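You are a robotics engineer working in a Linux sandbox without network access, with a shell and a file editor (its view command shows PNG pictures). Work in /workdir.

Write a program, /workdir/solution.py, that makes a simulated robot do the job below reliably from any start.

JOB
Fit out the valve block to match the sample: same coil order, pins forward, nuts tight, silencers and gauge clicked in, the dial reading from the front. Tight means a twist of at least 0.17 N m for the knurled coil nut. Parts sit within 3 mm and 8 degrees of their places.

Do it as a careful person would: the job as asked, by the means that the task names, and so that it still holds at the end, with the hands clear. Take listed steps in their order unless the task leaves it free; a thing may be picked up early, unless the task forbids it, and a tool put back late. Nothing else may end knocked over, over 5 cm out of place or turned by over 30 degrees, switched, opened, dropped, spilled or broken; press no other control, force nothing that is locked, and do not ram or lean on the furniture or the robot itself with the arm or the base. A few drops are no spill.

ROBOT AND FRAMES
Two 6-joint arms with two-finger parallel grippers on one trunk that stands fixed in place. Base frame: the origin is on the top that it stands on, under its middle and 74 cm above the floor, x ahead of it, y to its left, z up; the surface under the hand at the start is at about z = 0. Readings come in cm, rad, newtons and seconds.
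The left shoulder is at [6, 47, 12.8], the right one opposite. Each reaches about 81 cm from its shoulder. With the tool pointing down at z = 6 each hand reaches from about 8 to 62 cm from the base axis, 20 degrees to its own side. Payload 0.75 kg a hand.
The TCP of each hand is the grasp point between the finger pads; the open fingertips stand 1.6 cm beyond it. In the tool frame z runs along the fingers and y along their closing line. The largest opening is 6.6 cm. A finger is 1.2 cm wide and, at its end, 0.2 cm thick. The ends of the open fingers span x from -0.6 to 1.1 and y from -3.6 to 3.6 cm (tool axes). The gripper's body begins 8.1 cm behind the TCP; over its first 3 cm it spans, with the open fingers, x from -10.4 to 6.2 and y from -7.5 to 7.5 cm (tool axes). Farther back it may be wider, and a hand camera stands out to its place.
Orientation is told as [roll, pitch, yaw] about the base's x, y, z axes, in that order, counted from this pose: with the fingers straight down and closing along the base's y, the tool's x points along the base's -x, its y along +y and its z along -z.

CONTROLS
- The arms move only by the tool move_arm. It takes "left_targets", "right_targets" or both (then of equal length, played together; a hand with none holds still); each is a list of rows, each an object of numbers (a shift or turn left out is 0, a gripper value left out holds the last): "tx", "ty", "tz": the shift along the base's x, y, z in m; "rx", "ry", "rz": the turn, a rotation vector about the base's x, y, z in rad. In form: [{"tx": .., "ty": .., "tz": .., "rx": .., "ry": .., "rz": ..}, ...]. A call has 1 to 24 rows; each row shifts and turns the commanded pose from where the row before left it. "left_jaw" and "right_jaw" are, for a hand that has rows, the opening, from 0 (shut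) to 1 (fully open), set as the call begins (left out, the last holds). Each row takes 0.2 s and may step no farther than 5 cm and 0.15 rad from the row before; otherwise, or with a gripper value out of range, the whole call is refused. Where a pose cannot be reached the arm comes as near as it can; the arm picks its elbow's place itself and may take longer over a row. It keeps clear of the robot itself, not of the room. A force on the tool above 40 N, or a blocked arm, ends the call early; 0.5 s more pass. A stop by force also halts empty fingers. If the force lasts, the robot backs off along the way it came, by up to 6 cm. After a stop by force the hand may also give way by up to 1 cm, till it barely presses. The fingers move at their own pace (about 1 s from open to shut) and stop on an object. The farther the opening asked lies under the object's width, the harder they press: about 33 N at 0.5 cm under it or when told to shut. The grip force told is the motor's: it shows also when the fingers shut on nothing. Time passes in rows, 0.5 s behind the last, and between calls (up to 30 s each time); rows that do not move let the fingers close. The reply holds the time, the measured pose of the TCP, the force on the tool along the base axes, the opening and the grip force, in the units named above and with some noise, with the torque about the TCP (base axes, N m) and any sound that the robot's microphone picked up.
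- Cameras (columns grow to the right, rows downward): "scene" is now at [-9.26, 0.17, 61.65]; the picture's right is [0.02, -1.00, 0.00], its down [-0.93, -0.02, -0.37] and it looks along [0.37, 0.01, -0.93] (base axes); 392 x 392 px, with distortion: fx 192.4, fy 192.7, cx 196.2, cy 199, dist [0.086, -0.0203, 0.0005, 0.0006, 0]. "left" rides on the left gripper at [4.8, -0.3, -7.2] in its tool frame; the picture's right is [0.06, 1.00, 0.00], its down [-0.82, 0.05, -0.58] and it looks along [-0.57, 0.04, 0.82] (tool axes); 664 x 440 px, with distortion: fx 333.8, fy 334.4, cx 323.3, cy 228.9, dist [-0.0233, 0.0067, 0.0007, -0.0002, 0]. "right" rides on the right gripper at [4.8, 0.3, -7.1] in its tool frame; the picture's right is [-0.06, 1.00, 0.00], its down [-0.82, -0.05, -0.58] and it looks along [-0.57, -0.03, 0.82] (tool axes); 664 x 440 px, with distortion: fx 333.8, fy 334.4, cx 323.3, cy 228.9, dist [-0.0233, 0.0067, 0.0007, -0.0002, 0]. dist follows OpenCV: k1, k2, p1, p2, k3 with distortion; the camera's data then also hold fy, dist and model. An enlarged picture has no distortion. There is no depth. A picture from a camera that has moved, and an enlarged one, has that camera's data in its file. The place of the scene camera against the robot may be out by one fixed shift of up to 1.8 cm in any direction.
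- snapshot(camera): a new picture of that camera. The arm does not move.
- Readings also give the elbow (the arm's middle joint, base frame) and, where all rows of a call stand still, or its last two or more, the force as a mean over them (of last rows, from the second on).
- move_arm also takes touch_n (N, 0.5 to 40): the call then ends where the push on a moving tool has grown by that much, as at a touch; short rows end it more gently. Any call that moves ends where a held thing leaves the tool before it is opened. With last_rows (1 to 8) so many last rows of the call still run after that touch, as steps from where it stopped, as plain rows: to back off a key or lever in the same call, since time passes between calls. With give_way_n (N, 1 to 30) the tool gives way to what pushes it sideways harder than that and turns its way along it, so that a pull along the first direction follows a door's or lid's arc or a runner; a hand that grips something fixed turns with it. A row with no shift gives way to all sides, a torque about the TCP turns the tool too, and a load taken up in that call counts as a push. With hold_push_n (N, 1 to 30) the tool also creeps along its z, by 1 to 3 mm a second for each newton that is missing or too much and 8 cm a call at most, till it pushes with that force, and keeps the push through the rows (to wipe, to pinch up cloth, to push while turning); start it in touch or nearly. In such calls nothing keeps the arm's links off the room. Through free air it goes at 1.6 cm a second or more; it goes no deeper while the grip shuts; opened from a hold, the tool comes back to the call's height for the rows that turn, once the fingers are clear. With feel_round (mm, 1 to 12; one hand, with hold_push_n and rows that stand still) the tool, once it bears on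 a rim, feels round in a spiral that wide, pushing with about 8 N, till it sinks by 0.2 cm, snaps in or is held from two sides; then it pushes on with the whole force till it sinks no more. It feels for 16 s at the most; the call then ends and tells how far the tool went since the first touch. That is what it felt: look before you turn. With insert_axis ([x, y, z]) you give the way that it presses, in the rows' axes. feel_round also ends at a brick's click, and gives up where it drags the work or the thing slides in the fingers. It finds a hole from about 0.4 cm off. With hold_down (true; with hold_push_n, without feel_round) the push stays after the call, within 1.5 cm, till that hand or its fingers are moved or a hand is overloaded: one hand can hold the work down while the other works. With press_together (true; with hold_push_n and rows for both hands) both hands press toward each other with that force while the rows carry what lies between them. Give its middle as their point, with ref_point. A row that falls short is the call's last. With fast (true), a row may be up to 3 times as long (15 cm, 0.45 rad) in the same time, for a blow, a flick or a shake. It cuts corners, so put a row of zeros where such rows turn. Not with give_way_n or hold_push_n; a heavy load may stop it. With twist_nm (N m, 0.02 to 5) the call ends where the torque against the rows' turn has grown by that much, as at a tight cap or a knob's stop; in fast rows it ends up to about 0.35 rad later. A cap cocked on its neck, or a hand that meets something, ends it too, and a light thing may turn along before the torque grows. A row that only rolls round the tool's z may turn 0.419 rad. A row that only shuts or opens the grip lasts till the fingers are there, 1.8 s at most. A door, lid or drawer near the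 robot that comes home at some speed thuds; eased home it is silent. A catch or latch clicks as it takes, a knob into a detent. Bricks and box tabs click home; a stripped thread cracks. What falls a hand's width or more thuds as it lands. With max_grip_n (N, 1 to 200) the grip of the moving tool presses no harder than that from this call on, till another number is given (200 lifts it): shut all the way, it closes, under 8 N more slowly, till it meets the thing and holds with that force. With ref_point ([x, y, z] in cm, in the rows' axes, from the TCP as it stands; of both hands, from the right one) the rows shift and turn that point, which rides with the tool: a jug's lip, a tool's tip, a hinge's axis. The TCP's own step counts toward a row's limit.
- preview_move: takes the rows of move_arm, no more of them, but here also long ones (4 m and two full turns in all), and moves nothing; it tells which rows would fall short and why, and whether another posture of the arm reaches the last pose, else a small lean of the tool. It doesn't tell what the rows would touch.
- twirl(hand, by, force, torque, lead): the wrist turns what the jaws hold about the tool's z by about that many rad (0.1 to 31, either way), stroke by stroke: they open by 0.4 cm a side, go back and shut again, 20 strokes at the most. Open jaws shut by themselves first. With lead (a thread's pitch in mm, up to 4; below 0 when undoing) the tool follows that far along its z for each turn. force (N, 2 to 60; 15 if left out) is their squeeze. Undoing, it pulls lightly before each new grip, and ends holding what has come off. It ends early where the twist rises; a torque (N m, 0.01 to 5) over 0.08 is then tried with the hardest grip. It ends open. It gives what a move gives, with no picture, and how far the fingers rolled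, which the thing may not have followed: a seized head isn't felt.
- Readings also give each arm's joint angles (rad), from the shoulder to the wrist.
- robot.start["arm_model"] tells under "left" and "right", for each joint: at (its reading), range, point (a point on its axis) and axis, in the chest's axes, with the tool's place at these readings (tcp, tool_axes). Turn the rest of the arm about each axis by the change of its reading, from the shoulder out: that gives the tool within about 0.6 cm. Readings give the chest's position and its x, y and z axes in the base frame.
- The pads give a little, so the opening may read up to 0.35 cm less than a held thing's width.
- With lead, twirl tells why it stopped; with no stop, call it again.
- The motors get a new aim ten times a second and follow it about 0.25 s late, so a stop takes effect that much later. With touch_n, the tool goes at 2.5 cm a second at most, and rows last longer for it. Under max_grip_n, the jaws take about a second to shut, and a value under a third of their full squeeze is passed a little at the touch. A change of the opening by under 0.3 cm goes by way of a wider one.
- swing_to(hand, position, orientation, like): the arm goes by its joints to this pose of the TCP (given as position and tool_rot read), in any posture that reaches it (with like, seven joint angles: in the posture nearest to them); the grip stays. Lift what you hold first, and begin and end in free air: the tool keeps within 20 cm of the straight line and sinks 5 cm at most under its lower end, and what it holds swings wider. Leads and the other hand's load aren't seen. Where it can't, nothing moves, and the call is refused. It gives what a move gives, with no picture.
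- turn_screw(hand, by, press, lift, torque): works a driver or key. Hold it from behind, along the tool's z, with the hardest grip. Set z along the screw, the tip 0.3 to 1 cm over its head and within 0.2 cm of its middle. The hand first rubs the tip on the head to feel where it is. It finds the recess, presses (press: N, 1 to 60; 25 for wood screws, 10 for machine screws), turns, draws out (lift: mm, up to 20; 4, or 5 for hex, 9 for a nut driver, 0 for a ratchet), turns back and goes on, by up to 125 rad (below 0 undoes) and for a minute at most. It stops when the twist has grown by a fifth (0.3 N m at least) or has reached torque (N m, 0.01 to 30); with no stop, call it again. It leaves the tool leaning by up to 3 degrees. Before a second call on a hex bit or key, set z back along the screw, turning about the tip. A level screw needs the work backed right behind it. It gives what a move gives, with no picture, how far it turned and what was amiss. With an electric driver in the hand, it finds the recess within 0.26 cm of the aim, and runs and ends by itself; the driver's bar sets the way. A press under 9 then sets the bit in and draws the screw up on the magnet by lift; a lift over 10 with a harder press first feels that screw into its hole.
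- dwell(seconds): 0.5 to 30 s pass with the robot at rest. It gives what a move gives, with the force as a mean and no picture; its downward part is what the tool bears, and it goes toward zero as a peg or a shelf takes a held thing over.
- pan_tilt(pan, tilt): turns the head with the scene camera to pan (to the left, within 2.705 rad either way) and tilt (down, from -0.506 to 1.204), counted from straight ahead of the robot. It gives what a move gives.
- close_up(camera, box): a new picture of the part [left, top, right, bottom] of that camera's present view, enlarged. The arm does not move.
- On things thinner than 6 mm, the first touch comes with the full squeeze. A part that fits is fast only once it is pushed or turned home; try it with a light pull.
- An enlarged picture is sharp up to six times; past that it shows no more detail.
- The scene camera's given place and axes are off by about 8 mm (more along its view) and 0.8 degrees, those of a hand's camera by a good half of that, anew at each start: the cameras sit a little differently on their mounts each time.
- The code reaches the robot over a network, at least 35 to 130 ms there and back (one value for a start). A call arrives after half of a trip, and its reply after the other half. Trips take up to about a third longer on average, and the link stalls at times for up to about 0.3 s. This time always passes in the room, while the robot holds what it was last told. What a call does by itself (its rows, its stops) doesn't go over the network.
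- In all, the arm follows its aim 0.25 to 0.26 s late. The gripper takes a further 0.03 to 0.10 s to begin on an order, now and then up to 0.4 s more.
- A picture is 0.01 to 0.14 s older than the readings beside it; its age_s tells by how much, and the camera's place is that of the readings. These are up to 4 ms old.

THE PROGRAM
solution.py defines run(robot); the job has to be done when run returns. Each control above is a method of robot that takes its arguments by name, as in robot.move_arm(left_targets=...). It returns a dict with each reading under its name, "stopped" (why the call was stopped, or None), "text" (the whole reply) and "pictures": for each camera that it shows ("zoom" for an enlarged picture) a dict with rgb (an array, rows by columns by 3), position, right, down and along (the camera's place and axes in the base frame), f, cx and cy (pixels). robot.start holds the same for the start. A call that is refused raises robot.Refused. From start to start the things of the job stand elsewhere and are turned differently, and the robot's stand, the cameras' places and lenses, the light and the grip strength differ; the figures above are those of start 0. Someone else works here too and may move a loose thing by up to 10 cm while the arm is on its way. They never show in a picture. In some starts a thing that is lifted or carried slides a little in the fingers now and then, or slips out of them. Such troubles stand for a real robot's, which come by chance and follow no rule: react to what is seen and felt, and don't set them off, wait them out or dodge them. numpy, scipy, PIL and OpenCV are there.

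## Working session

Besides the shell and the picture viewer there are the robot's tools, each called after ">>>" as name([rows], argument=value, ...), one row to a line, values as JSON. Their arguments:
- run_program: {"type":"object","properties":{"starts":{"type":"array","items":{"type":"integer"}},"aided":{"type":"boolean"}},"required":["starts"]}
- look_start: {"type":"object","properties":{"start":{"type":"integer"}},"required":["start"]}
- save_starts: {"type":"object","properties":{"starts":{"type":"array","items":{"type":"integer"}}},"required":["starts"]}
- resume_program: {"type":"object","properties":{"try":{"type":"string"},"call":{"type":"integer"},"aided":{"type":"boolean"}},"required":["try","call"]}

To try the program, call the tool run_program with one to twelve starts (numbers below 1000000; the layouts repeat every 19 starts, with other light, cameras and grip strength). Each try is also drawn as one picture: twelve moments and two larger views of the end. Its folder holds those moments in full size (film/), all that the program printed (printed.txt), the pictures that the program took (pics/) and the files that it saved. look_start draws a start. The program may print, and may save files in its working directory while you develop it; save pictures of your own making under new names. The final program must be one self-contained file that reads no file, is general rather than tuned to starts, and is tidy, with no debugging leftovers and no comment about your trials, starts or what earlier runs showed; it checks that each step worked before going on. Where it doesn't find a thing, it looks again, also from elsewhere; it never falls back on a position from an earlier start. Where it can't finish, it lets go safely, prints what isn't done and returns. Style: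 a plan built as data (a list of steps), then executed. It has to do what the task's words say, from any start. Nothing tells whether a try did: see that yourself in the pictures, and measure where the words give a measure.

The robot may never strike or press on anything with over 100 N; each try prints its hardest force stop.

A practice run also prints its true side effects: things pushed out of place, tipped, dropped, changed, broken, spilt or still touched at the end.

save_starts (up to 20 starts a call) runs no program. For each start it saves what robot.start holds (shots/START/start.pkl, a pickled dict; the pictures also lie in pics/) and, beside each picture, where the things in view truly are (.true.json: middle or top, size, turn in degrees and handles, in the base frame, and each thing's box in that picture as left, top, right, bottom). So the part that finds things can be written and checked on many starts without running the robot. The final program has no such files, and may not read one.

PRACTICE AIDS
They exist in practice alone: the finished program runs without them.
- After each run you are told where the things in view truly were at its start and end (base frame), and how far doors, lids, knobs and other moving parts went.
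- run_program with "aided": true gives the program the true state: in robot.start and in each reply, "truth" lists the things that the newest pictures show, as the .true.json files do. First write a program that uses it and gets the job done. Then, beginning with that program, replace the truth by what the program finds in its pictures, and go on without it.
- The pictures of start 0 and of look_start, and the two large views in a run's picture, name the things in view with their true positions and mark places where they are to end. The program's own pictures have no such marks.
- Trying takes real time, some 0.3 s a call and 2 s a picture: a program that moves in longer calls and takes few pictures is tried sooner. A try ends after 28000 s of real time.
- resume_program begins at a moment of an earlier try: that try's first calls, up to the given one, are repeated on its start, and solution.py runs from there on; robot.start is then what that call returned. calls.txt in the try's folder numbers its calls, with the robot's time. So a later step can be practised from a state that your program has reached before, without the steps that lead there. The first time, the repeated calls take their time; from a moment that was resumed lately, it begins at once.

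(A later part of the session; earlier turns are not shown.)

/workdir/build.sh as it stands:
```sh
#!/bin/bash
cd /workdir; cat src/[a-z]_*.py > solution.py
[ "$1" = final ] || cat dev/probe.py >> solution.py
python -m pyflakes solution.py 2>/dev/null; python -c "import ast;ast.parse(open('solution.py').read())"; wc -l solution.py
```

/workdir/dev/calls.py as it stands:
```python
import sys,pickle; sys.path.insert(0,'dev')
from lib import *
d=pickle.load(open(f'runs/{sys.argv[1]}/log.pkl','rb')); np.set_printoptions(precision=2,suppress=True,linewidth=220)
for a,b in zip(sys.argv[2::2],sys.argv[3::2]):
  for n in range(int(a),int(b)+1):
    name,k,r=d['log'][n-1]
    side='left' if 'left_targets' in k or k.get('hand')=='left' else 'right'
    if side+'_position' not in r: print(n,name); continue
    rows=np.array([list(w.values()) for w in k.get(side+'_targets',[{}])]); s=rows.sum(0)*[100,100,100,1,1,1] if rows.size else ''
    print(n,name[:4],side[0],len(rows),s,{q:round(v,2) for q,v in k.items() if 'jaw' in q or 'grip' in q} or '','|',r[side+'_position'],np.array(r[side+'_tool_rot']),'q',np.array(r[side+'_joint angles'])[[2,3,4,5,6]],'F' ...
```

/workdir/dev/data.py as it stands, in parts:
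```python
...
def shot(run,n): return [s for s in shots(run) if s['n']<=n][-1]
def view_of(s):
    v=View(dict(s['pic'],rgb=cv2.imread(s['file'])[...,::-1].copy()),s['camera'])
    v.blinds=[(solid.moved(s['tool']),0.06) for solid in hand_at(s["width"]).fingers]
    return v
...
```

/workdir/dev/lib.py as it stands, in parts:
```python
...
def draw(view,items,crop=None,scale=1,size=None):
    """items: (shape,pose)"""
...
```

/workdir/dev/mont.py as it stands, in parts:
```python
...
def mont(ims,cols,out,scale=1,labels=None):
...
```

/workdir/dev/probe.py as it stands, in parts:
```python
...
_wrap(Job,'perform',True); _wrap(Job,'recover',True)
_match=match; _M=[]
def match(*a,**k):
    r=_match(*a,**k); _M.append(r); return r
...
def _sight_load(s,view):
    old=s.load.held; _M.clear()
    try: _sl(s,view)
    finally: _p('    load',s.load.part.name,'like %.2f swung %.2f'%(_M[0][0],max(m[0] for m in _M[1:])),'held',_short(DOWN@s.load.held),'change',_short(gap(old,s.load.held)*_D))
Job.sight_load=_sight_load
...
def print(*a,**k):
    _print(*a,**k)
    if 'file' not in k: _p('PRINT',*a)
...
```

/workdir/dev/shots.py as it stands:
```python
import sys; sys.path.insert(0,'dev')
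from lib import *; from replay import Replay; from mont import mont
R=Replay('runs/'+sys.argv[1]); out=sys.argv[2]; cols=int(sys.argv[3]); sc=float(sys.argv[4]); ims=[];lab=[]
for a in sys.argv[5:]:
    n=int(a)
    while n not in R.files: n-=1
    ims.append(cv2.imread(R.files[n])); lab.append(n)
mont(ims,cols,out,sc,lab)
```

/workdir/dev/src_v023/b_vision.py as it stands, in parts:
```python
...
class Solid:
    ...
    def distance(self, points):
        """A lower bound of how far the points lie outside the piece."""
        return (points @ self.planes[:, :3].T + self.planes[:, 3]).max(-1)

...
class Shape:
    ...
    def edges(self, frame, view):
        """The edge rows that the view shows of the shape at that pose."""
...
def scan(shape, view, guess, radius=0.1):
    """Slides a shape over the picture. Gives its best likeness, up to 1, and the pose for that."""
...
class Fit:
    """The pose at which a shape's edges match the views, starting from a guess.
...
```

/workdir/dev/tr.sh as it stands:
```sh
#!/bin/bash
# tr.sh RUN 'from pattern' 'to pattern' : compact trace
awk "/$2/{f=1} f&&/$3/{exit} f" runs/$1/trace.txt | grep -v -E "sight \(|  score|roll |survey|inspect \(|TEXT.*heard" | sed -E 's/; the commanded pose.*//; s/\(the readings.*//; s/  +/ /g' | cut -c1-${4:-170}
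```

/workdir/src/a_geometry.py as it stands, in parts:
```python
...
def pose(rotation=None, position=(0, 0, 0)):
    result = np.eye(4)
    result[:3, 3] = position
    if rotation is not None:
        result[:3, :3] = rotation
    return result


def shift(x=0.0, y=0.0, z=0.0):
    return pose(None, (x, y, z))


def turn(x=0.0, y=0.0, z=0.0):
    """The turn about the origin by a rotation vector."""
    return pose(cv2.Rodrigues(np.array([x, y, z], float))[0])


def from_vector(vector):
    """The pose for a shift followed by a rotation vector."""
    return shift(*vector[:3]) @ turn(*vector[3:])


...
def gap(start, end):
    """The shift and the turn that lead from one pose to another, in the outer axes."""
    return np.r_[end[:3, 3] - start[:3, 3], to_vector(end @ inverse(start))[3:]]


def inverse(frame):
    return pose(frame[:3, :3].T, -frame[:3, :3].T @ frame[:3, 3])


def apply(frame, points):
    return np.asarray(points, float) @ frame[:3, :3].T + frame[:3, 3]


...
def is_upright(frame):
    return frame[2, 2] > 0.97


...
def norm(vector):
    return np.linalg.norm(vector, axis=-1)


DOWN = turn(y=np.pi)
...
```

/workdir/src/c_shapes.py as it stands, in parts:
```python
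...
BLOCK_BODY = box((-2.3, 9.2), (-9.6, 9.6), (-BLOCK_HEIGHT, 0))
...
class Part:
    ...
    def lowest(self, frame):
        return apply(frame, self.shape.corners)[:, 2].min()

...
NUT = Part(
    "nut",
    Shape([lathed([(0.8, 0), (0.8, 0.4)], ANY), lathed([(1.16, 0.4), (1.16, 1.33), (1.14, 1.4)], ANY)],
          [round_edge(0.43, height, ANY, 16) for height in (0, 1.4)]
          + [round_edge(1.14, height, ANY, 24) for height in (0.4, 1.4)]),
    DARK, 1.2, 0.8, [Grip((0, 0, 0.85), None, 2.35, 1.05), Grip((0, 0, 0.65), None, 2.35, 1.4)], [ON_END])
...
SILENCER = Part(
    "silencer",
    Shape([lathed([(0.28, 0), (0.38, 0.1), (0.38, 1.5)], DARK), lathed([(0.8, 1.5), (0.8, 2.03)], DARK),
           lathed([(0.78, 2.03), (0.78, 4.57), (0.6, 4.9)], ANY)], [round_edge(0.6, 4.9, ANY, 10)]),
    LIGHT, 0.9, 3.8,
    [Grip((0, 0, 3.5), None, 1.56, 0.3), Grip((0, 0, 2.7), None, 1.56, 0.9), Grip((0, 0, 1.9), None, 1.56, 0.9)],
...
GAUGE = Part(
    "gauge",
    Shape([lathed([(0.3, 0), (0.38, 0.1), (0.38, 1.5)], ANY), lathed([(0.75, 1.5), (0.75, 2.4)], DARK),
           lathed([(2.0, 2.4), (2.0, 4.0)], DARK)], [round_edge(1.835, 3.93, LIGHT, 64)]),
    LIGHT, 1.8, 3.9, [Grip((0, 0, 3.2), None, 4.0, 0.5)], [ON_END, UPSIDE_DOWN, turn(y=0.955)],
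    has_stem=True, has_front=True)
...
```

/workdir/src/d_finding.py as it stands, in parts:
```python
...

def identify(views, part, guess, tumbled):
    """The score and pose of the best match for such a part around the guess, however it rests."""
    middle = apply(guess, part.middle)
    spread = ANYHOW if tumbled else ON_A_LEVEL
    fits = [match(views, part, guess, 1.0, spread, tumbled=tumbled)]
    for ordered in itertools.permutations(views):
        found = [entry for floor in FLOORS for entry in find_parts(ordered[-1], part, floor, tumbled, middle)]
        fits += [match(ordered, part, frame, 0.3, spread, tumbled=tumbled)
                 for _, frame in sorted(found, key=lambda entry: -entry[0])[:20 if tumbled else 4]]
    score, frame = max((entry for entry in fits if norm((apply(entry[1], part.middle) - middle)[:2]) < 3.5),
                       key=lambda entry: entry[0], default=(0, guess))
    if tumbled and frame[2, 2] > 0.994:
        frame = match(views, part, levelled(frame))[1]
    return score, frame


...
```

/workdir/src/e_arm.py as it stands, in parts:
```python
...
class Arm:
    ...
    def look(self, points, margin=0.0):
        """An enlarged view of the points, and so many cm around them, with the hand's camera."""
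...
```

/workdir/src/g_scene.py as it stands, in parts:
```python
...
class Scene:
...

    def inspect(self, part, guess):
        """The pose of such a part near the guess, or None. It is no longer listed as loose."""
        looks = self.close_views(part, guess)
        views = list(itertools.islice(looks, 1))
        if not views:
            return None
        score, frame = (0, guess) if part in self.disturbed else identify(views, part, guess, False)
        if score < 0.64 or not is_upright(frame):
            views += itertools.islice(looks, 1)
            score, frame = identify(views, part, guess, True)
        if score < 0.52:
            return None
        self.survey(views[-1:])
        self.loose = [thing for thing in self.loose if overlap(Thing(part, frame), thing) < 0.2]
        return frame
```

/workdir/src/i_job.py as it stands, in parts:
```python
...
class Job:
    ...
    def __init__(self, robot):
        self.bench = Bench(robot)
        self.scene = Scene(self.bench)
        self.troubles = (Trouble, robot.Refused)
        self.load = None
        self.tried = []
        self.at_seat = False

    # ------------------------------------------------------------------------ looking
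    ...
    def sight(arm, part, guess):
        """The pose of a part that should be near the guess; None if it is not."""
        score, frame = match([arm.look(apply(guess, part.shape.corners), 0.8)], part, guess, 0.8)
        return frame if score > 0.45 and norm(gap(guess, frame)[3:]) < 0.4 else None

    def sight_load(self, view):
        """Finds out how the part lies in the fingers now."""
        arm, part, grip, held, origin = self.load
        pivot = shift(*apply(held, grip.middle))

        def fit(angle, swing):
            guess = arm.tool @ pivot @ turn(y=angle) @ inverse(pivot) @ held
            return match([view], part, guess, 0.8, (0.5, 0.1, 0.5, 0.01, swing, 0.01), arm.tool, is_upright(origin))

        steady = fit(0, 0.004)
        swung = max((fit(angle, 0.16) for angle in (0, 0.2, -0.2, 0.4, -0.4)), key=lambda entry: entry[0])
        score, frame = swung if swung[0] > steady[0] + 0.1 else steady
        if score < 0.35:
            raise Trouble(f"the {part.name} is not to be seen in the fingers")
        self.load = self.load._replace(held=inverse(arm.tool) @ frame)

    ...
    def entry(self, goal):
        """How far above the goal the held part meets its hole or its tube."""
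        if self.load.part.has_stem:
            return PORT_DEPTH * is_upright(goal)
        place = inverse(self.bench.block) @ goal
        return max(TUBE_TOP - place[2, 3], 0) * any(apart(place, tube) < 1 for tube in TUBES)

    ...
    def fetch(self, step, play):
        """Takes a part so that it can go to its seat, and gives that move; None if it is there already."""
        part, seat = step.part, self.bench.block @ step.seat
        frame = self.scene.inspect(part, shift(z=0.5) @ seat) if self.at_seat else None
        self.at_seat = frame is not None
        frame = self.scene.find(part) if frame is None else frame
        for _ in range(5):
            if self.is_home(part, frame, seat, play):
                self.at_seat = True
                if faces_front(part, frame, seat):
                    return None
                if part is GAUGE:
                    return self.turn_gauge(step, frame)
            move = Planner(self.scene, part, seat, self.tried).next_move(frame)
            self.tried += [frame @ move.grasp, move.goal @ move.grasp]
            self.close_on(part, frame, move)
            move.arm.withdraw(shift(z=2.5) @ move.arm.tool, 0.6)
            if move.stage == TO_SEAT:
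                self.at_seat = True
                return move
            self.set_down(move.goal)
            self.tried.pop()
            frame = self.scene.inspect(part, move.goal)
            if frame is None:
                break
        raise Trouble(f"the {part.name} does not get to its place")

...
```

```bash
cd /workdir; cp -r src dev/src_v024; bash dev/tr.sh 024_start114 'perform .right silencer' 'perform .gauge' 200; echo; bash dev/tr.sh 024_start126 'perform .right silencer' 'perform .gauge' 200
```

```text
571 perform (right silencer in) cpu 128
574 identify silencer 1 False 0.72 [ 25.14 -25.45 0.82 0.14 -0.07 -0. ] up [0. 0. 1.]
575 next_move ([ 25.14 -25.45 0.82 0.14 -0.07 -0. ]) -> (right, w1.56, [-0. -0. 3.8 0. -0. 45. ], [21.68 -9.43 0.9 0. 0. -0.51], 0)
591 load silencer like 0.37 swung 0.44 held [ -0.54 0.14 -4.43 0.13 -0.44 -44.89] change [ 0.6 0.15 0.76 -0.19 -0.26 -0. ]
591 aim [0. 0. 0. 0. 0. 0.]
596 push to z 6.03 off [-0.04 0.04 0.04] F [1.3 1.3 8.6] w 1.45
597 push to z 5.33 off [0.02 0.15 0.71] F [-0.7 -1.3 16.9] w 1.45
598 push to z 5.08 off [0.09 0.25 0.95] F [-0.5 -1.5 19. ] w 1.45
599 push to z 4.83 off [0.2 0.37 1.17] F [-1. -1.6 19. ] w 1.45
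600 push to z 4.58 off [0.25 0.48 1.38] F [ 0.3 -1.9 22.1] w 1.45
603 PRINT right silencer in: the silencer has not clicked in
603 recover () cpu 138
608 identify silencer 1 False 0.40 [21.76 -9.36 0.39 0.37 -0.64 -0.51] up [0.01 0.01 1. ]
611 identify silencer 2 True 0.69 [21.84 -9.68 3.92 8.91 6.13 0.48] up [ 0.11 0.16 -0.98]
611 next_move TROUBLE neither hand can take the silencer to its place
611 PRINT right silencer in: neither hand can take the silencer to its place
611 recover () cpu 174
616 identify silencer 1 False 0.49 [ 27.26 -11.91 10.8 -126.88 0.75 127.02] up [-1. 0. 0.]
619 identify silencer 2 True 0.55 [21.69 -9.37 3.9 -2.09 -0.03 0. ] up [-0. -0.04 -1. ]
619 next_move TROUBLE neither hand can take the silencer to its place
619 PRINT right silencer in: neither hand can take the silencer to its place
619 recover () cpu 214
624 identify silencer 1 False 0.47 [ 27.2 -11.85 10.8 -127.09 0.7 126.85] up [-1. 0. -0.]
627 identify silencer 2 True 0.42 [21.73 -9.24 0.67 6.22 -2.64 -0.14] up [0.05 0.11 0.99]
645 identify silencer 2 True 0.86 [ 7.16 -13.98 0.9 -15.09 91.96 14.36] up [-1. -0. -0.05]
646 next_move ([ 7.16 -13.98 0.9 -15.09 91.96 14.36]) -> (right, w1.56, [ -1.32 -0. 4.03 87.14 0. -157.52], [ 21.68 -9.43 0.9 0. 0. -45.51], 0)
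662 load silencer like 0.78 swung 0.76 held [ 2.65 0.02 -3.26 86.15 0.32 -157.89] change [0.02 0. 0.02 0.05 0.33 0.08]
662 aim [-0.01 0.02 -0.03 0.03 -0.03 -0.04]
665 push to z 5.56 off [-0. -0.04 0.14] F [1.2 0.9 2.3] w 1.45
666 push to z 4.86 off [-0.04 -0.05 0.21] F [0.7 0.1 1.7] w 1.45
667 push to z 4.61 off [ 0.01 -0.02 0.36] F [-0.5 -7.8 4.3] w 1.45
668 push to z 4.36 off [-0. -0.01 0.51] F [-1.8 -6.2 9.7] w 1.45
672 confirm 0.74 [ 0.02 -0.01 -0.02 -0.22 -0.22 0. ]

567 perform (right silencer in) cpu 122
571 identify silencer 1 False 0.70 [ 16.1 -19.45 0.81 0.09 -0.03 -0. ] up [0. 0. 1.]
572 next_move ([ 16.1 -19.45 0.81 0.09 -0.03 -0. ]) -> (right, w1.56, [-0. -0. 3.8 0. -0. 67.5], [ 12.1 -4.12 0.9 0. 0. -22.65], 0)
586 load silencer like 0.35 swung 0.43 held [ -0.81 0.09 -4.16 -0.89 -0.84 -67.52] change [0.87 0.09 0.41 1.03 0.27 0. ]
586 aim [0. 0. 0. 0. 0. 0.]
590 push to z 5.75 off [0.06 0.16 0.42] F [ 0.2 -0.4 10. ] w 1.45
591 push to z 5.05 off [0.08 0.37 1.05] F [-1. -2.8 15.8] w 1.45
592 push to z 4.80 off [0.11 0.55 1.31] F [ 0.4 -0.7 19.5] w 1.45
593 push to z 4.55 off [0.15 0.63 1.57] F [ 0.1 -1. 22.3] w 1.45
596 PRINT right silencer in: the silencer has not clicked in
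596 recover () cpu 132
601 identify silencer 1 False 0.50 [12.1 -4.06 -0.02 0.76 -0.27 -0. ] up [0. 0.01 1. ]
605 identify silencer 2 True 0.80 [12.9 -2.86 2.38 0.04 -0.17 -0. ] up [0. 0. 1.]
607 next_move ([12.9 -2.86 2.38 0.04 -0.17 -0. ]) -> (left, w1.56, [ -0. 0. 3.8 -0. -0. -45. ], [12.1 -4.12 0.9 0. 0. -0.15], 0)
621 load silencer like 0.68 swung 0.68 held [-0.05 -0.03 -3.86 -0.26 0.35 44.74] change [-0.01 -0.02 0.03 0.12 -0.06 -0. ]
621 aim [-0.02 -0.03 0.04 -0.02 0.01 -0.07]
623 push to z 5.50 off [ 0.02 0.03 -0.03] F [ 0.1 -1.7 3.1] w 1.45
624 push to z 4.80 off [ 0.05 -0.02 0.02] F [ 0.1 -0.9 3.6] w 1.45
625 push to z 4.55 off [0. 0.01 0.16] F [ 0.6 -2.6 10.1] w 1.45
629 confirm 0.84 [ 0.01 -0.01 0.01 -0.06 -0.01 0. ]
```

```bash
cd /workdir; bash dev/tr.sh 024_start145 'perform .right silencer' 'perform .gauge' 200; echo; bash dev/tr.sh 024_start164 'perform .right coil' 'perform .left nut' 260
```

```text
609 perform (right silencer in) cpu 157
613 identify silencer 1 False 0.70 [ 16.11 -19.54 0.77 0.29 0.01 0. ] up [-0. 0.01 1. ]
614 next_move ([ 16.11 -19.54 0.77 0.29 0.01 0. ]) -> (right, w1.56, [-0. -0. 3.8 0. -0. 67.5], [ 12.13 -4.14 0.9 0. 0. -22.84], 0)
628 load silencer like 0.43 swung 0.46 held [ -0.92 0.32 -3.47 -1.03 -1.36 -68.48] change [ 0.97 0.31 -0.35 1.71 -0.3 0. ]
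628 aim [0. 0. 0. 0. 0. 0.]
633 push to z 5.05 off [0.16 0.4 1.07] F [-1.2 -4.7 19.5] w 1.44
635 load silencer like 0.33 swung 0.50 held [ 1.63 0.91 -3.87 15.24 -26.61 -67.45] change [ -2.56 0.59 0.4 0.75 -28.28 0.12]
635 aim [ 0.03 -0.01 0. -0.01 -0.01 0.02]
652 TEXT move_arm ['stopped in row 7 (right hand): the force on the tool passed its limit at 46 N 
652 PRINT right silencer in: the right arm was stopped: stopped in row 7 (right hand): the force on the tool passed its limit at 46 N 
652 recover () cpu 169
657 load silencer like 0.30 swung 0.55 held [ 1.26 1.15 -4.47 8.56 -14.33 -68.15] change [ 0.37 0.24 0.6 -1.26 13.1 -0.45]
657 aim [0. 0. 0. 0. 0. 0.]
665 push to z 5.99 off [ 0.02 -0.1 -0.25] F [ 0.2 -0.4 17.7] w 1.44
673 identify silencer 1 False 0.43 [12.17 -4.02 0.1 0.28 -0.04 -0.33] up [0. 0. 1.]
677 identify silencer 2 True 0.41 [12.18 -4.45 6.78 3.93 0.1 0. ] up [ 0. 0.07 -1. ]
693 identify silencer 2 True 0.74 [ 16.66 -21.32 3.07 -51.84 79.67 51.1 ] up [-1. -0. -0.01]
694 next_move ([ 16.66 -21.32 3.07 -51.84 79.67 51.1 ]) -> (right, w1.56, [-1.4 -0. 3.73 -0. 89.18 0. ], [ 12.36 1.66 3.2 -69.04 69.44 69.04], 2)
712 load silencer like 0.87 swung 0.89 held [-3.75 0.02 -1.38 0.24 91.17 0.13] change [ 0.02 -0.03 -0.05 -0.01 0.38 -0.73]
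712 aim [-0. 0.01 -0.14 -0.04 0.2 -0.17]
714 push to z 4.40 off [0.06 0.21 0.33] F [-1.6 -8.3 1.9] w 1.44
715 push to z 4.10 off [0.11 0.27 0.61] F [ 1.4 11. 2.6] w 1.44
726 identify silencer 2 True 0.77 [ 12.48 1.99 3.14 -68.99 70.05 68.42] up [-1. -0. -0.01]
727 next_move ([ 12.48 1.99 3.14 -68.99 70.05 68.42]) -> (left, w1.56, [ -1.17 -0. 4.3 69.61 0. -166.01], [ 12.16 2.06 0.9 -0. -0. -90.34], 1)
732 PRINT right silencer in: the silencer is no longer where it was
732 recover () cpu 235
753 identify silencer 2 True 0.75 [ 12.47 1.98 3.11 -70.06 71.42 67.44] up [-1. 0. -0.04]
754 next_move ([ 12.47 1.98 3.11 -70.06 71.42 67.44]) -> (left, w1.56, [ -1.29 0. 4.1 0. 105.02 -0. ], [ 12.36 2.46 3.2 69.53 69.13 -69.53], 2)
771 load silencer like 0.69 swung 0.70 held [-3.65 -0. -2.18 -0.32 75.06 0.08] change [ 0. -0. -0.05 0.07 0.13 -0.26]
771 aim [ 0.04 -0. 0.01 -0.08 -0.09 -0.15]
773 push to z 4.28 off [ 0.05 -0.13 0.16] F [ 1.6 -9.7 3.9] w 1.44
784 identify silencer 2 True 0.76 [ 12.37 2.28 3.27 71.17 71.88 -67.36] up [-1. 0. -0.06]
786 next_move ([ 12.37 2.28 3.27 71.17 71.88 -67.36]) -> (right, w1.56, [ -0.97 0. 4.54 -0. -53.05 0. ], [ 12.13 -4.14 0.9 0. 0. 112.17], 0)
806 load silencer like 0.82 swung 0.81 held [-3.1 0.01 -3.43 -0.07 53.15 -0.48] change [ 0.04 -0.02 0.07 0.18 0.17 -0.24]
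806 aim [ 0. -0.01 0.01 -0.07 0.06 0.14]
811 push to z 6.16 off [-0.02 -0.06 0.03] F [0.9 1. 3.2] w 1.44
812 push to z 5.46 off [0.02 0.01 0.07] F [ 0.3 -1.2 5. ] w 1.44
813 push to z 5.21 off [0.02 0.03 0.23] F [ 0.2 -5. 9.8] w 1.44
825 identify silencer 2 True 0.80 [12.15 -4.15 0.88 -0.12 0.04 -0.33] up [-0. -0. 1.]
825 confirm 0.00 [0. 0. 0. 0. 0. 0.]

147 perform (right coil on) cpu 56
150 identify coil 1 False 0.95 [ 6.12 30.6 0.84 0.2 -0.06 19.49] up [0. 0. 1.]
151 next_move ([ 6.12 30.6 0.84 0.2 -0.06 19.49]) -> (left, w2.20, [ 0. 0. 2.25 0. 0. 180.01], [18.76 -3.13 5.2 0. 0. -0.15], 0)
159 TEXT move_arm ["left hand out of reach, approached as far as the arm can: row 3 (row 3: the arm would meet the robot's body; short by 0.3 cm and 0.0 rad)"]
159 PRINT right coil on: the left arm was stopped: out of reach
159 recover () cpu 59
182 identify coil 2 True 0.93 [ 6.14 30.57 0.78 0.32 -0.78 19.48] up [0.01 0. 1. ]
189 next_move ([ 6.14 30.57 0.78 0.32 -0.78 19.48]) -> (left, w2.20, [ 0.53 0. 2.85 0. 14.32 0. ], [18.76 -3.13 5.2 0. 0. -0.15], 0)
204 load coil like 0.85 swung 0.85 held [ 0.16 -0.03 -2.86 -0.48 -14.51 0.02] change [ 0.02 -0.02 -0.02 0.19 0.03 -0.34]
204 aim [-0.02 0. -0. 0.08 0.15 0.14]
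208 push to z 11.41 off [ 0.05 0.02 -0.06] F [ 1. -1.5 2. ] w 2.07
209 push to z 7.91 off [ 0.02 -0.05 0.14] F [ 0.2 -1.3 7.6] w 2.07
213 confirm 0.83 [-0.02 -0.02 0.02 -0.06 0.03 0. ]
```

```bash
cd /workdir; python dev/shots.py 024_start114 v/a1.png 2 0.8 583 591; python dev/shots.py 024_start126 v/a2.png 2 0.8 580 586; python dev/shots.py 024_start145 v/a3.png 2 0.8 628 635; python - <<'E'
import cv2,numpy as np
cv2.imwrite('/workdir/v/a.png',np.vstack([cv2.imread(f'/workdir/v/a{i}.png') for i in (1,2,3)]))
E
python dev/calls.py 024_start114 584 593 | cut -c1-200;  python dev/calls.py 024_start126 581 588 | cut -c1-200; python dev/calls.py 024_start145 622 631 | cut -c1-200
```

```text
584 move r 3 [ 0.01  0.01  0.45  0.01 -0.01  0.  ]  | [25.41, -24.66, 4.6] [ 0.01 -0.03  0.83] q [0.   2.25 0.02 0.89 0.  ] F [4.1, 4.7, -0.7] 0.02 3.04
585 move r 3 [-0.04 -0.04 -0.02  0.   -0.   -0.01]  | [25.32, -24.74, 4.52] [ 0.01 -0.03  0.83] q [0.   2.26 0.02 0.88 0.01] F [3.9, 5.0, -1.3] -0.02 3.04
586 move r 5 [0. 0. 0. 0. 0. 0.] {'right_jaw': 0.0, 'max_grip_n': 200} | [25.27, -24.72, 4.52] [ 0.02 -0.03  0.83] q [0.   2.26 0.02 0.88 0.01] F [1.8, 3.8, -0.6] 0.02 1.45
587 move r 7 [ 0.23  0.31  2.85  0.01 -0.01  0.  ]  | [25.31, -24.73, 6.96] [ 0.02 -0.03  0.83] q [0.   2.22 0.02 0.97 0.01] F [0.7, 0.0, -3.3] -0.03 1.45
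588 move r 6 [-0.13 -0.28  7.72  0.   -0.    0.  ]  | [25.26, -24.81, 14.65] [ 0.02 -0.03  0.83] q [0.   2.06 0.02 1.24 0.01] F [0.3, -0.5, -4.5] -0.04 1.45
589 move r 8 [-4.03 16.12 -0.42 -0.02  0.04 -0.  ]  | [21.53, -8.92, 14.46] [ 0.03 -0.01  0.83] q [0.   1.6  0.02 1.33 0.34] F [-2.8, -7.0, -1.4] 0.04 1.45
590 move r 8 [-0.16 -0.22 -6.64 -0.01  0.   -0.01]  | [21.38, -8.82, 8.38] [ 0.03 -0.01  0.82] q [0.   1.73 0.02 1.15 0.35] F [1.6, 0.5, 1.9] 0.01 1.45
591 close_up
592 move r 4 [ 1.04  0.83 -0.44  0.01 -0.01  0.01]  | [22.12, -8.31, 7.66] [ 0.03 -0.01  0.82] q [0.   1.71 0.02 1.13 0.34] F [-1.8, -4.6, -0.6] -0.02 1.45
593 move r 3 [-0.47 -0.62 -0.43 -0.03  0.01  0.  ]  | [22.04, -8.59, 7.51] [ 0.02 -0.    0.82] q [0.   1.71 0.02 1.14 0.33] F [1.1, 1.9, 2.1] -0.02 1.45
581 move r 5 [0. 0. 0. 0. 0. 0.] {'right_jaw': 0.0, 'max_grip_n': 200} | [15.92, -19.63, 4.41] [0.01 0.01 1.13] q [0.   2.24 0.01 0.92 0.09] F [-0.1, -1.4, 4.9] -0.03 1.45
582 move r 7 [ 0.16  0.48  3.15  0.02 -0.01  0.  ]  | [15.87, -19.43, 6.84] [0.01 0.01 1.13] q [0.   2.2  0.01 1.01 0.09] F [0.7, 0.7, -4.0] -0.02 1.45
583 move r 6 [-0.21 -0.13  7.65 -0.    0.    0.01]  | [15.74, -19.33, 14.3] [0.01 0.01 1.14] q [0.   2.04 0.01 1.28 0.09] F [0.7, 2.2, -4.5] -0.01 1.45
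584 move r 8 [-3.96 15.03 -0.5  -0.03  0.01 -0.41]  | [11.89, -4.46, 14.14] [0.   0.02 0.73] q [0.   1.5  0.02 1.39 0.69] F [-1.3, -7.5, -1.4] 0.01 1.45
585 move r 8 [ 0.03 -0.19 -6.53 -0.01 -0.    0.01]  | [11.94, -4.47, 8.06] [-0.    0.02  0.74] q [0.   1.62 0.02 1.21 0.68] F [0.4, 1.3, 1.9] 0.04 1.45
586 close_up
587 move r 5 [ 0.91  0.53 -1.25  0.02  0.01 -0.01]  | [12.61, -4.06, 6.69] [0.01 0.03 0.73] q [0.   1.62 0.03 1.18 0.66] F [-1.6, -0.5, 1.3] 0.04 1.45
588 move r 3 [-0.17  0.27  1.13  0.03 -0.01  0.  ]  | [12.62, -3.84, 6.88] [0.02 0.01 0.73] q [0.   1.62 0.03 1.16 0.66] F [1.9, 8.7, -0.3] 0.02 1.45
622 close_up
623 move r 5 [0. 0. 0. 0. 0. 0.] {'right_jaw': 0.0, 'max_grip_n': 200} | [15.9, -19.71, 4.45] [0.   0.01 1.14] q [0.   2.25 0.   0.92 0.08] F [0.3, 1.2, 6.7] 0.03 1.44
624 move r 7 [ 0.19  0.68  3.61  0.03 -0.01  0.01]  | [15.95, -19.4, 7.13] [ 0.   -0.    1.15] q [0.   2.2  0.   1.   0.07] F [-0.3, 1.0, -5.2] 0.03 1.44
625 move r 6 [-0.23 -0.11  7.51  0.    0.    0.01]  | [15.87, -19.42, 14.63] [ 0.01 -0.01  1.16] q [0.   2.05 0.01 1.26 0.07] F [0.9, 0.9, -3.9] 0.02 1.44
626 move r 8 [-4.23 14.98 -0.55 -0.04  0.02 -0.41]  | [11.71, -4.55, 14.5] [-0.01  0.02  0.75] q [0.   1.49 0.01 1.4  0.68] F [-1.0, -6.7, -1.3] 0.07 1.44
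627 move r 9 [ 0.35 -0.35 -6.87 -0.02  0.   -0.01]  | [11.83, -4.59, 7.95] [-0.01  0.02  0.74] q [0.   1.62 0.01 1.22 0.69] F [-0.6, 1.2, 2.2] 0.03 1.44
628 close_up
629 move r 6 [ 1.05  0.55 -1.91  0.02  0.02  0.  ]  | [12.93, -4.08, 6.06] [0.02 0.03 0.74] q [0.   1.63 0.04 1.15 0.64] F [-0.4, -2.7, 4.1] -0.06 1.44
630 move r 3 [-0.26  0.25  1.06  0.03 -0.    0.01]  | [12.93, -4.05, 6.06] [0.02 0.03 0.74] q [0.   1.63 0.04 1.15 0.64] F [1.2, 4.3, 0.0] -0.05 1.44
631 move r 3 [ 0.03  0.55 -0.58 -0.    0.    0.  ]  | [12.91, -3.67, 6.09] [0.03 0.02 0.75] q [0.   1.62 0.04 1.14 0.64] F [-1.6, -6.2, 0.2] -0.01 1.44
```

View /workdir/v/a.png

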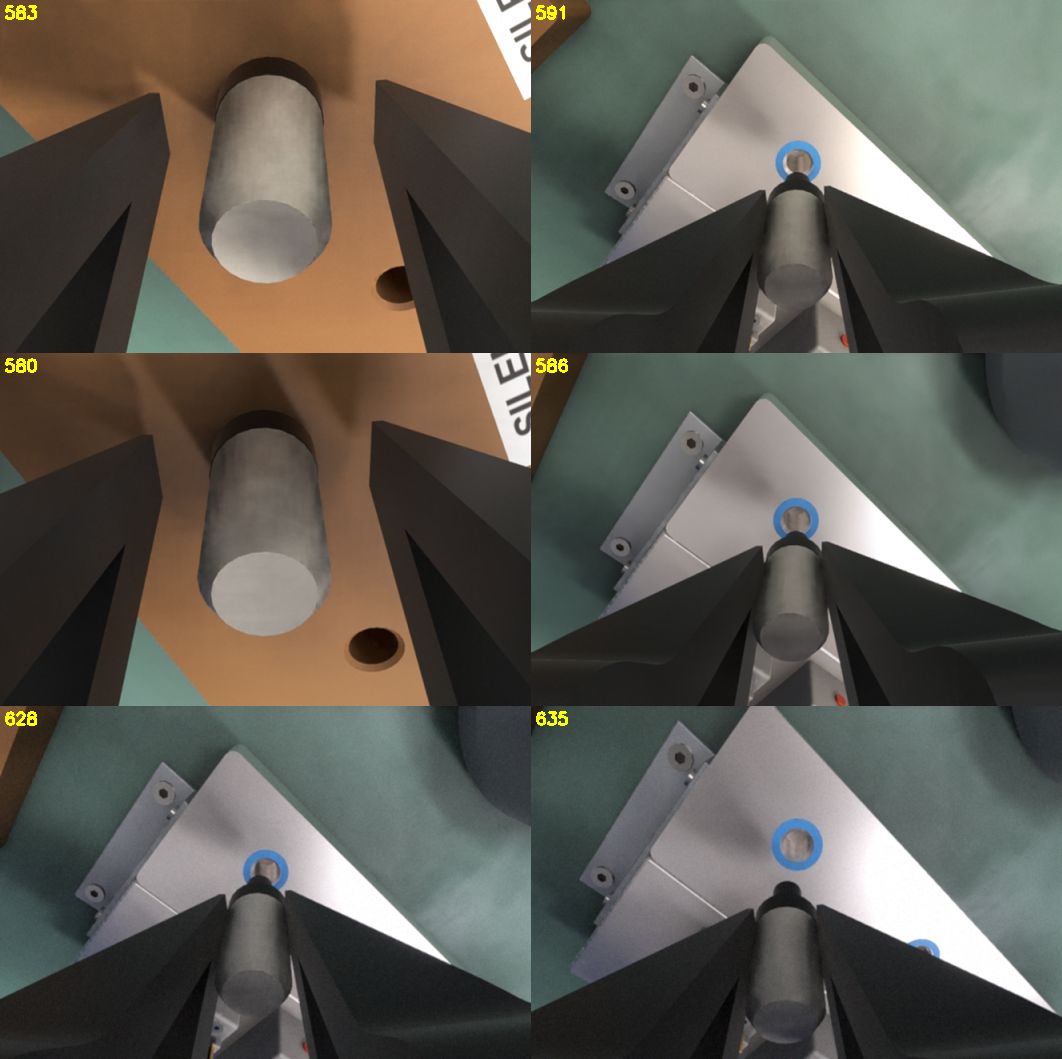

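```bash
cd /workdir; cat > dev/t38.py <<'E'
import sys,pickle,time; sys.path.insert(0,'dev')
from data import *
ims=[];lab=[];Dg=np.array([1,1,1,57.3,57.3,57.3])
for run,n,yaw in (('024_start114',591,-45),('024_start126',586,-67.5),('024_start145',628,-67.5),('024_start164',None,-67.5)):
    if n is None: continue
    s=shot(run,n); v=view_of(s); held=DOWN@shift(0.05,0,-3.75)@turn(z=np.radians(yaw)); g=s['tool']@held
    l,f=scan(SILENCER.shape,v,g,0.8); l0,f0=scan(SILENCER.shape,v,g,0.15)
    fit=Fit(SILENCER.shape,[v],g,(0.5,0.1,0.5,0.01,0.004,0.01),axes=s['tool'])
    print(run,len(SILENCER.shape.edges(g,v)),'scan %.2f'%l,gap(g,f)[:3],'near %.2f'%l0,gap(g,f0)[:3],'fit %.2f'%fit.support,gap(held,inverse(s['tool'])@fit.pose)*Dg,'like %.2f'%scan(SILENCER.shape,v,fit.pose)[0])
    c=(apply(g,(0,0,3)),3.2)
    for T in (g,f,fit.pose): ims.append(draw(v,[(SILENCER.shape,T)],c,size=380)); lab.append(run[-3:])
mont(ims,3,'v/a.png',1,lab)
E
python dev/t38.py; grep -h "load silencer" runs/02[234]_*/trace.txt | awk '{print $5,$7}' | sort -n | head -30 | tr '\n' ';'
```

```text
024_start114 48 scan 0.45 [-0.  0.  0.] near 0.45 [-0.  0.  0.] fit 0.85 [ 0.057  0.    -0.049  0.013  0.326  0.034] like 0.46
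024_start126 50 scan 0.48 [-0.759 -0.536  0.   ] near 0.43 [-0.181 -0.16   0.   ] fit 0.76 [-0.06   0.073  0.191 -1.468 -0.131 -0.061] like 0.48
024_start145 50 scan 0.46 [-0.758 -0.389  0.   ] near 0.46 [-0.164 -0.003  0.   ] fit 0.78 [ 0.03   0.022  0.083 -0.177  0.241 -0.092] like 0.48
0.30 0.55;0.33 0.50;0.35 0.43;0.37 0.44;0.43 0.46;0.51 0.72;0.52 0.63;0.52 0.64;0.53 0.58;0.55 0.56;0.58 0.50;0.58 0.65;0.59 0.68;0.59 0.71;0.60 0.63;0.60 0.64;0.61 0.58;0.61 0.64;0.61 0.68;0.61 0.71;0.62 0.61;0.62 0.64;0.62 0.64;0.62 0.68;0.62 0.69;0.62 0.73;0.62 0.74;0.63 0.64;0.63 0.64;0.63 0.66;
```

View /workdir/v/a.png

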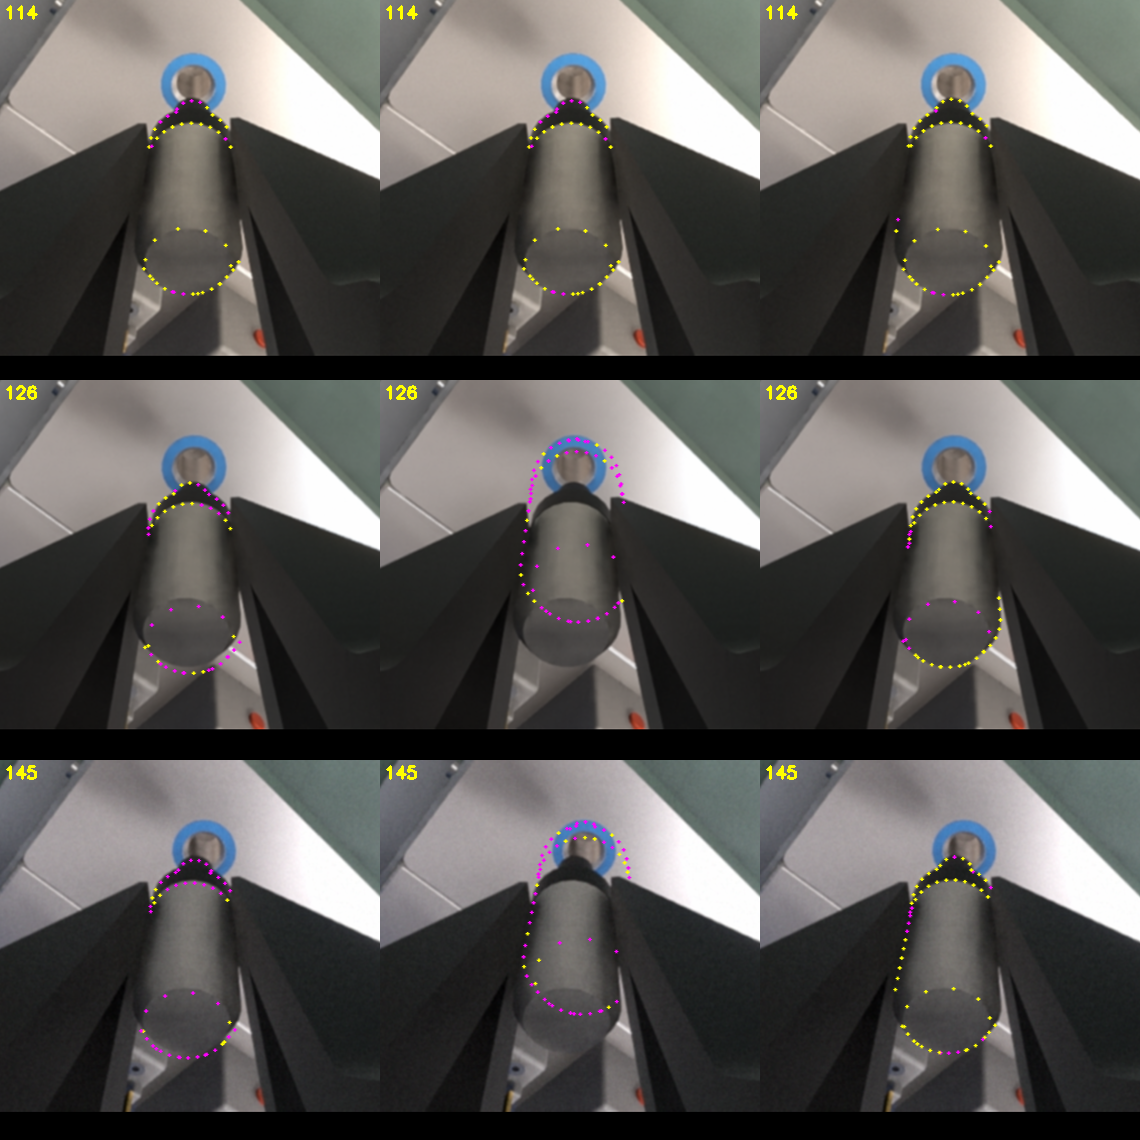

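```bash
cd /workdir; bash dev/tr.sh 024_start118 'perform .left coil' 'perform .middle coil' 200; sed -n '/^726/,/^732 recover/p' runs/024_start145/trace.txt | grep -v survey | cut -c1-200;  python dev/shots.py 024_start145 v/a.png 2 0.8 726 731 732 753
```

```text
91 perform (left coil on) cpu 52
94 identify coil 1 False 0.91 [ 20.9 18.48 0.73 0.43 -0.08 -18.22] up [0. 0.01 1. ]
95 next_move ([ 20.9 18.48 0.73 0.43 -0.08 -18.22]) -> (left, w2.20, [-0. 0. 2.25 0. -0. 0. ], [33.5 6.96 5.2 0. 0. -0.58], 0)
99 PRINT left coil on: the coil is no longer where it was
99 recover () cpu 56
119 identify coil 2 True 0.92 [ 19.71 21.23 0.74 -0. 0.02 -16.43] up [-0. -0. 1.]
120 next_move ([ 19.71 21.23 0.74 -0. 0.02 -16.43]) -> (left, w2.20, [ -0.59 0. 3.09 22.44 -0. -178.61], [33.5 6.96 5.2 0. 0. -0.58], 0)
133 TEXT move_arm ['stopped in row 2 (left hand): the held thing left the tool
133 PRINT left coil on: the left arm was stopped: stopped in row 2 (left hand): the held thing left the tool
133 recover () cpu 84
144 identify coil 2 True 0.13 [34.11 7.44 5.5 9.86 -3.86 -4.24] up [0.06 0.17 0.98]
161 identify coil 2 True 0.91 [ 19.81 21.46 0.73 0. 0. -17.78] up [-0. -0. 1.]
162 next_move ([ 19.81 21.46 0.73 0. 0. -17.78]) -> (left, w3.28, [ -0.14 0. 4.06 -0. -0. -90.01], [33.5 6.96 5.2 0. 0. -0.58], 0)
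173 TEXT move_arm ['stopped in row 7 (left hand): the held thing left the tool
173 PRINT left coil on: the left arm was stopped: stopped in row 7 (left hand): the held thing left the tool
173 recover () cpu 114
194 identify coil 2 True 0.86 [ 20.42 21.37 0.63 -0.75 0.3 -17.75] up [-0. -0.01 1. ]
195 next_move ([ 20.42 21.37 0.63 -0.75 0.3 -17.75]) -> (left, w3.28, [-0.14 -0. 4.06 0. -0. 90.01], [33.5 6.96 5.2 0. 0. -0.58], 0)
209 load coil like 0.81 swung 0.81 held [ 0.01 -0.16 -4.05 -0.64 -0.27 -90.49] change [ 0. -0.02 0.07 0.59 0.03 1.09]
209 aim [ 0.04 -0.05 0.01 -0.16 -0.06 0.05]
217 push to z 12.66 off [-0.03 -0.03 -0.04] F [ 0.8 -1.6 2.5] w 3.2
218 push to z 9.16 off [0.04 0. 0.06] F [ 1.9 -2.9 9.2] w 3.2
222 confirm 0.64 [ 0.07 -0.1 0.02 -0.45 0.02 0.58]
726     identify silencer 2 True 0.77 [ 12.48 1.99 3.14 -68.99 70.05 68.42] up [-1. -0. -0.01]
726   inspect (silencer, [ 12.36 1.66 3.2 -69.04 69.44 69.04]) -> [ 12.48 1.99 3.14 -68.99 70.05 68.42]
727   next_move ([ 12.48 1.99 3.14 -68.99 70.05 68.42]) -> (left, w1.56, [ -1.17 -0. 4.3 69.61 0. -166.01], [ 12.16 2.06 0.9 -0. -0. -90.34], 1)
732   sight (silencer, [ 12.48 1.99 3.14 -68.99 70.05 68.42]) -> None
732       score 0.20
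732 PRINT right silencer in: the silencer is no longer where it was
732 recover () cpu 235
```

View /workdir/v/a.png

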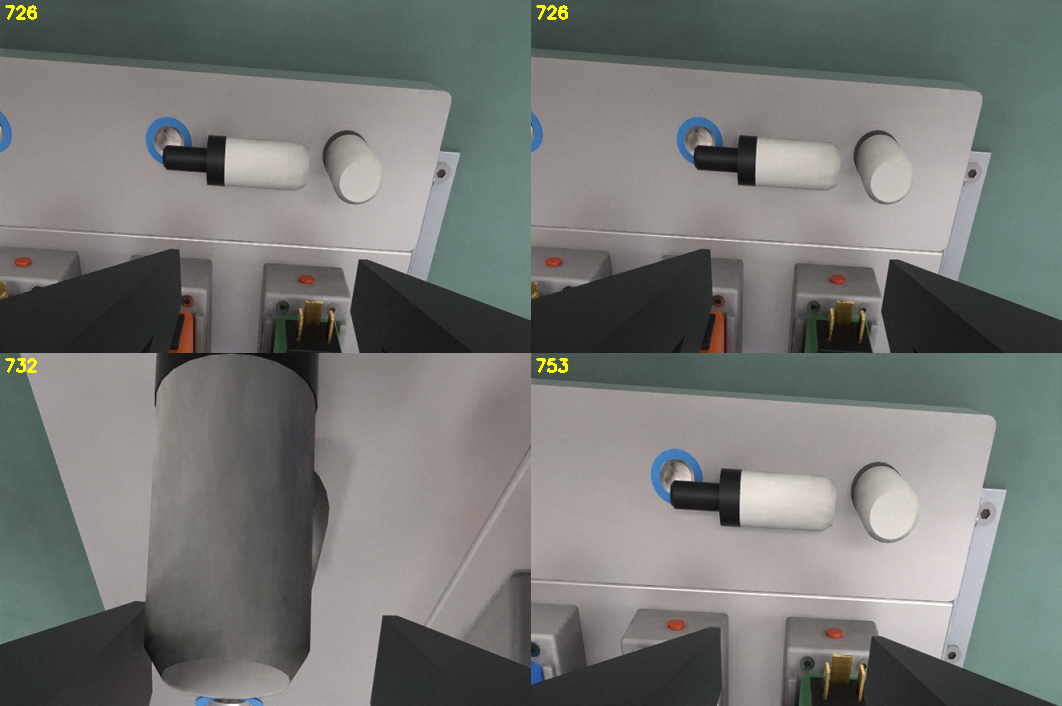

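```bash
cd /workdir; python - <<'E'
from dev.sub import *
sub(D,'''def identify(views''','''def match_near(view, part, guess, *options):
    """The better of two matches: one begun right at the guess, one sought a little way around it."""
    return max((match([view], part, guess, radius, *options) for radius in (0, 0.8)), key=lambda entry: entry[0])


def identify(views''')
sub(J,"match([arm.look(apply(guess, part.shape.corners), 0.8)], part, guess, 0.8)","match_near(arm.look(apply(guess, part.shape.corners), 0.8), part, guess)")
sub(J,"return match([view], part, guess, 0.8, (0.5,","return match_near(view, part, guess, (0.5,")
sub(J,"if score < 0.35:","if score < 0.42:")
sub(J,"        self.at_seat = frame is not None\n","        self.at_seat = False\n")
sub(G,'''        if score < 0.52:
            return None
''','''        if score < 0.52 or self.is_sunk(part, frame):
            return None
''')
sub(G,'''    def inspect(self''','''    def is_sunk(self, part, frame):
        """Whether a part that does not stand upright would reach into the block or the bench."""
        corners = apply(inverse(self.bench.block) @ frame, part.shape.corners)
        return not is_upright(frame) and min(BLOCK_BODY.distance(corners).min(), part.lowest(frame)) < -0.6

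    def inspect(self''')
# tracing follows the new helper
sub('/workdir/dev/probe.py',"""_match=match; _M=[]
def match(*a,**k):""","""_match=match_near; _M=[]
def match_near(*a,**k):""")
E
grep -n "match(" src/*.py | cut -c1-150
cat > dev/t39.py <<'E'
# replay sight_load on recorded pictures with the previous estimate as the guess
import sys,re; sys.path.insert(0,'dev')
from data import *
Dg=np.array([1,1,1,57.3,57.3,57.3]); num=lambda s:np.array(list(map(float,s.split())))
for run in sys.argv[1:]:
    for line in open(f'runs/{run}/trace.txt'):
        m=re.match(r'(\d+) +load (silencer|nut|gauge) like (\S+) swung (\S+) held \[(.*?)\] change \[(.*?)\]',line)
        if not m: continue
        part={'silencer':SILENCER,'nut':NUT,'gauge':GAUGE}[m[2]]; s=shot(run,int(m[1])); v=view_of(s)
        h=num(m[5])/Dg; new=inverse(DOWN)@from_vector(h); ch=num(m[6])/Dg
        old=pose((turn(*-ch[3:])@new)[:3,:3],new[:3,3]-ch[:3])
        sc,f=match_near(v,part,s['tool']@old,(0.5,0.1,0.5,0.01,0.004,0.01),s['tool'],False)
        d=gap(new,inverse(s['tool'])@f)
        if norm(d[:3])>0.08 or sc<0.55: print(run,m[1],m[2],m[3],m[4],'now %.2f'%sc,'change then',ch[:3].round(2),(ch[3:]*57).round(),'now',gap(old,inverse(s['tool'])@f)[:3].round(2),flush=True)
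E
(python dev/t39.py $(ls runs | grep '^023') > /tmp/o1 & python dev/t39.py $(ls runs | grep '^024') > /tmp/o2; wait); cat /tmp/o1 /tmp/o2
```

```text
src/d_finding.py:128:def match(views, part, guess, radius=0.3, spread=ON_A_LEVEL, axes=np.eye(4), front=True, tumbled=False):
src/d_finding.py:140:    return max((match([view], part, guess, radius, *options) for radius in (0, 0.8)), key=lambda entry: entry[0])
src/d_finding.py:147:    fits = [match(views, part, guess, 1.0, spread, tumbled=tumbled)]
src/d_finding.py:150:        fits += [match(ordered, part, frame, 0.3, spread, tumbled=tumbled)
src/d_finding.py:155:        frame = match(views, part, levelled(frame))[1]
023_start104 314 nut 0.43 0.67 now 0.42 change then [ 0.15  0.02 -0.08] [-2. 10. -0.] now [-0.06 -0.    0.08]
023_start107 645 silencer 0.63 0.77 now 0.64 change then [ 0.2   0.   -0.36] [-0. 10.  0.] now [-0.01  0.01 -0.06]
023_start113 506 silencer 0.59 0.71 now 0.59 change then [0.07 0.   0.  ] [-0.  2.  0.] now [ 0.01  0.02 -0.06]
024_start114 591 silencer 0.37 0.44 now 0.69 change then [0.6  0.15 0.76] [-0. -0. -0.] now [0.07 0.01 0.04]
024_start118 666 silencer 0.68 0.82 now 0.68 change then [ 0.23 -0.02 -0.05] [ 0.  6. -0.] now [ 0.04 -0.01 -0.11]
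024_start126 586 silencer 0.35 0.43 now 0.64 change then [0.87 0.09 0.41] [1. 0. 0.] now [-0.05  0.08  0.16]
024_start145 628 silencer 0.43 0.46 now 0.60 change then [ 0.97  0.31 -0.35] [ 2. -0.  0.] now [0.03 0.01 0.01]
024_start145 635 silencer 0.33 0.50 now 0.36 change then [-2.56  0.59  0.4 ] [  1. -28.   0.] now [-0.09  0.01  0.27]
024_start145 657 silencer 0.30 0.55 now 0.60 change then [0.37 0.24 0.6 ] [-1. 13. -0.] now [-0.34  0.22  0.82]
024_start164 609 silencer 0.62 0.74 now 0.61 change then [0.08 0.09 0.14] [-1.  4.  0.] now [ 0.01  0.05 -0.04]
```

```bash
cd /workdir; ./build.sh; awk 'length>120{print FILENAME": "FNR": "length}' src/*.py; python -c "print([(s,s%19) for s in (202,221,190,195,199,201,203,204,205,206,207,208)])"
```

```text
1830 solution.py
[(202, 12), (221, 12), (190, 0), (195, 5), (199, 9), (201, 11), (203, 13), (204, 14), (205, 15), (206, 16), (207, 17), (208, 18)]
```

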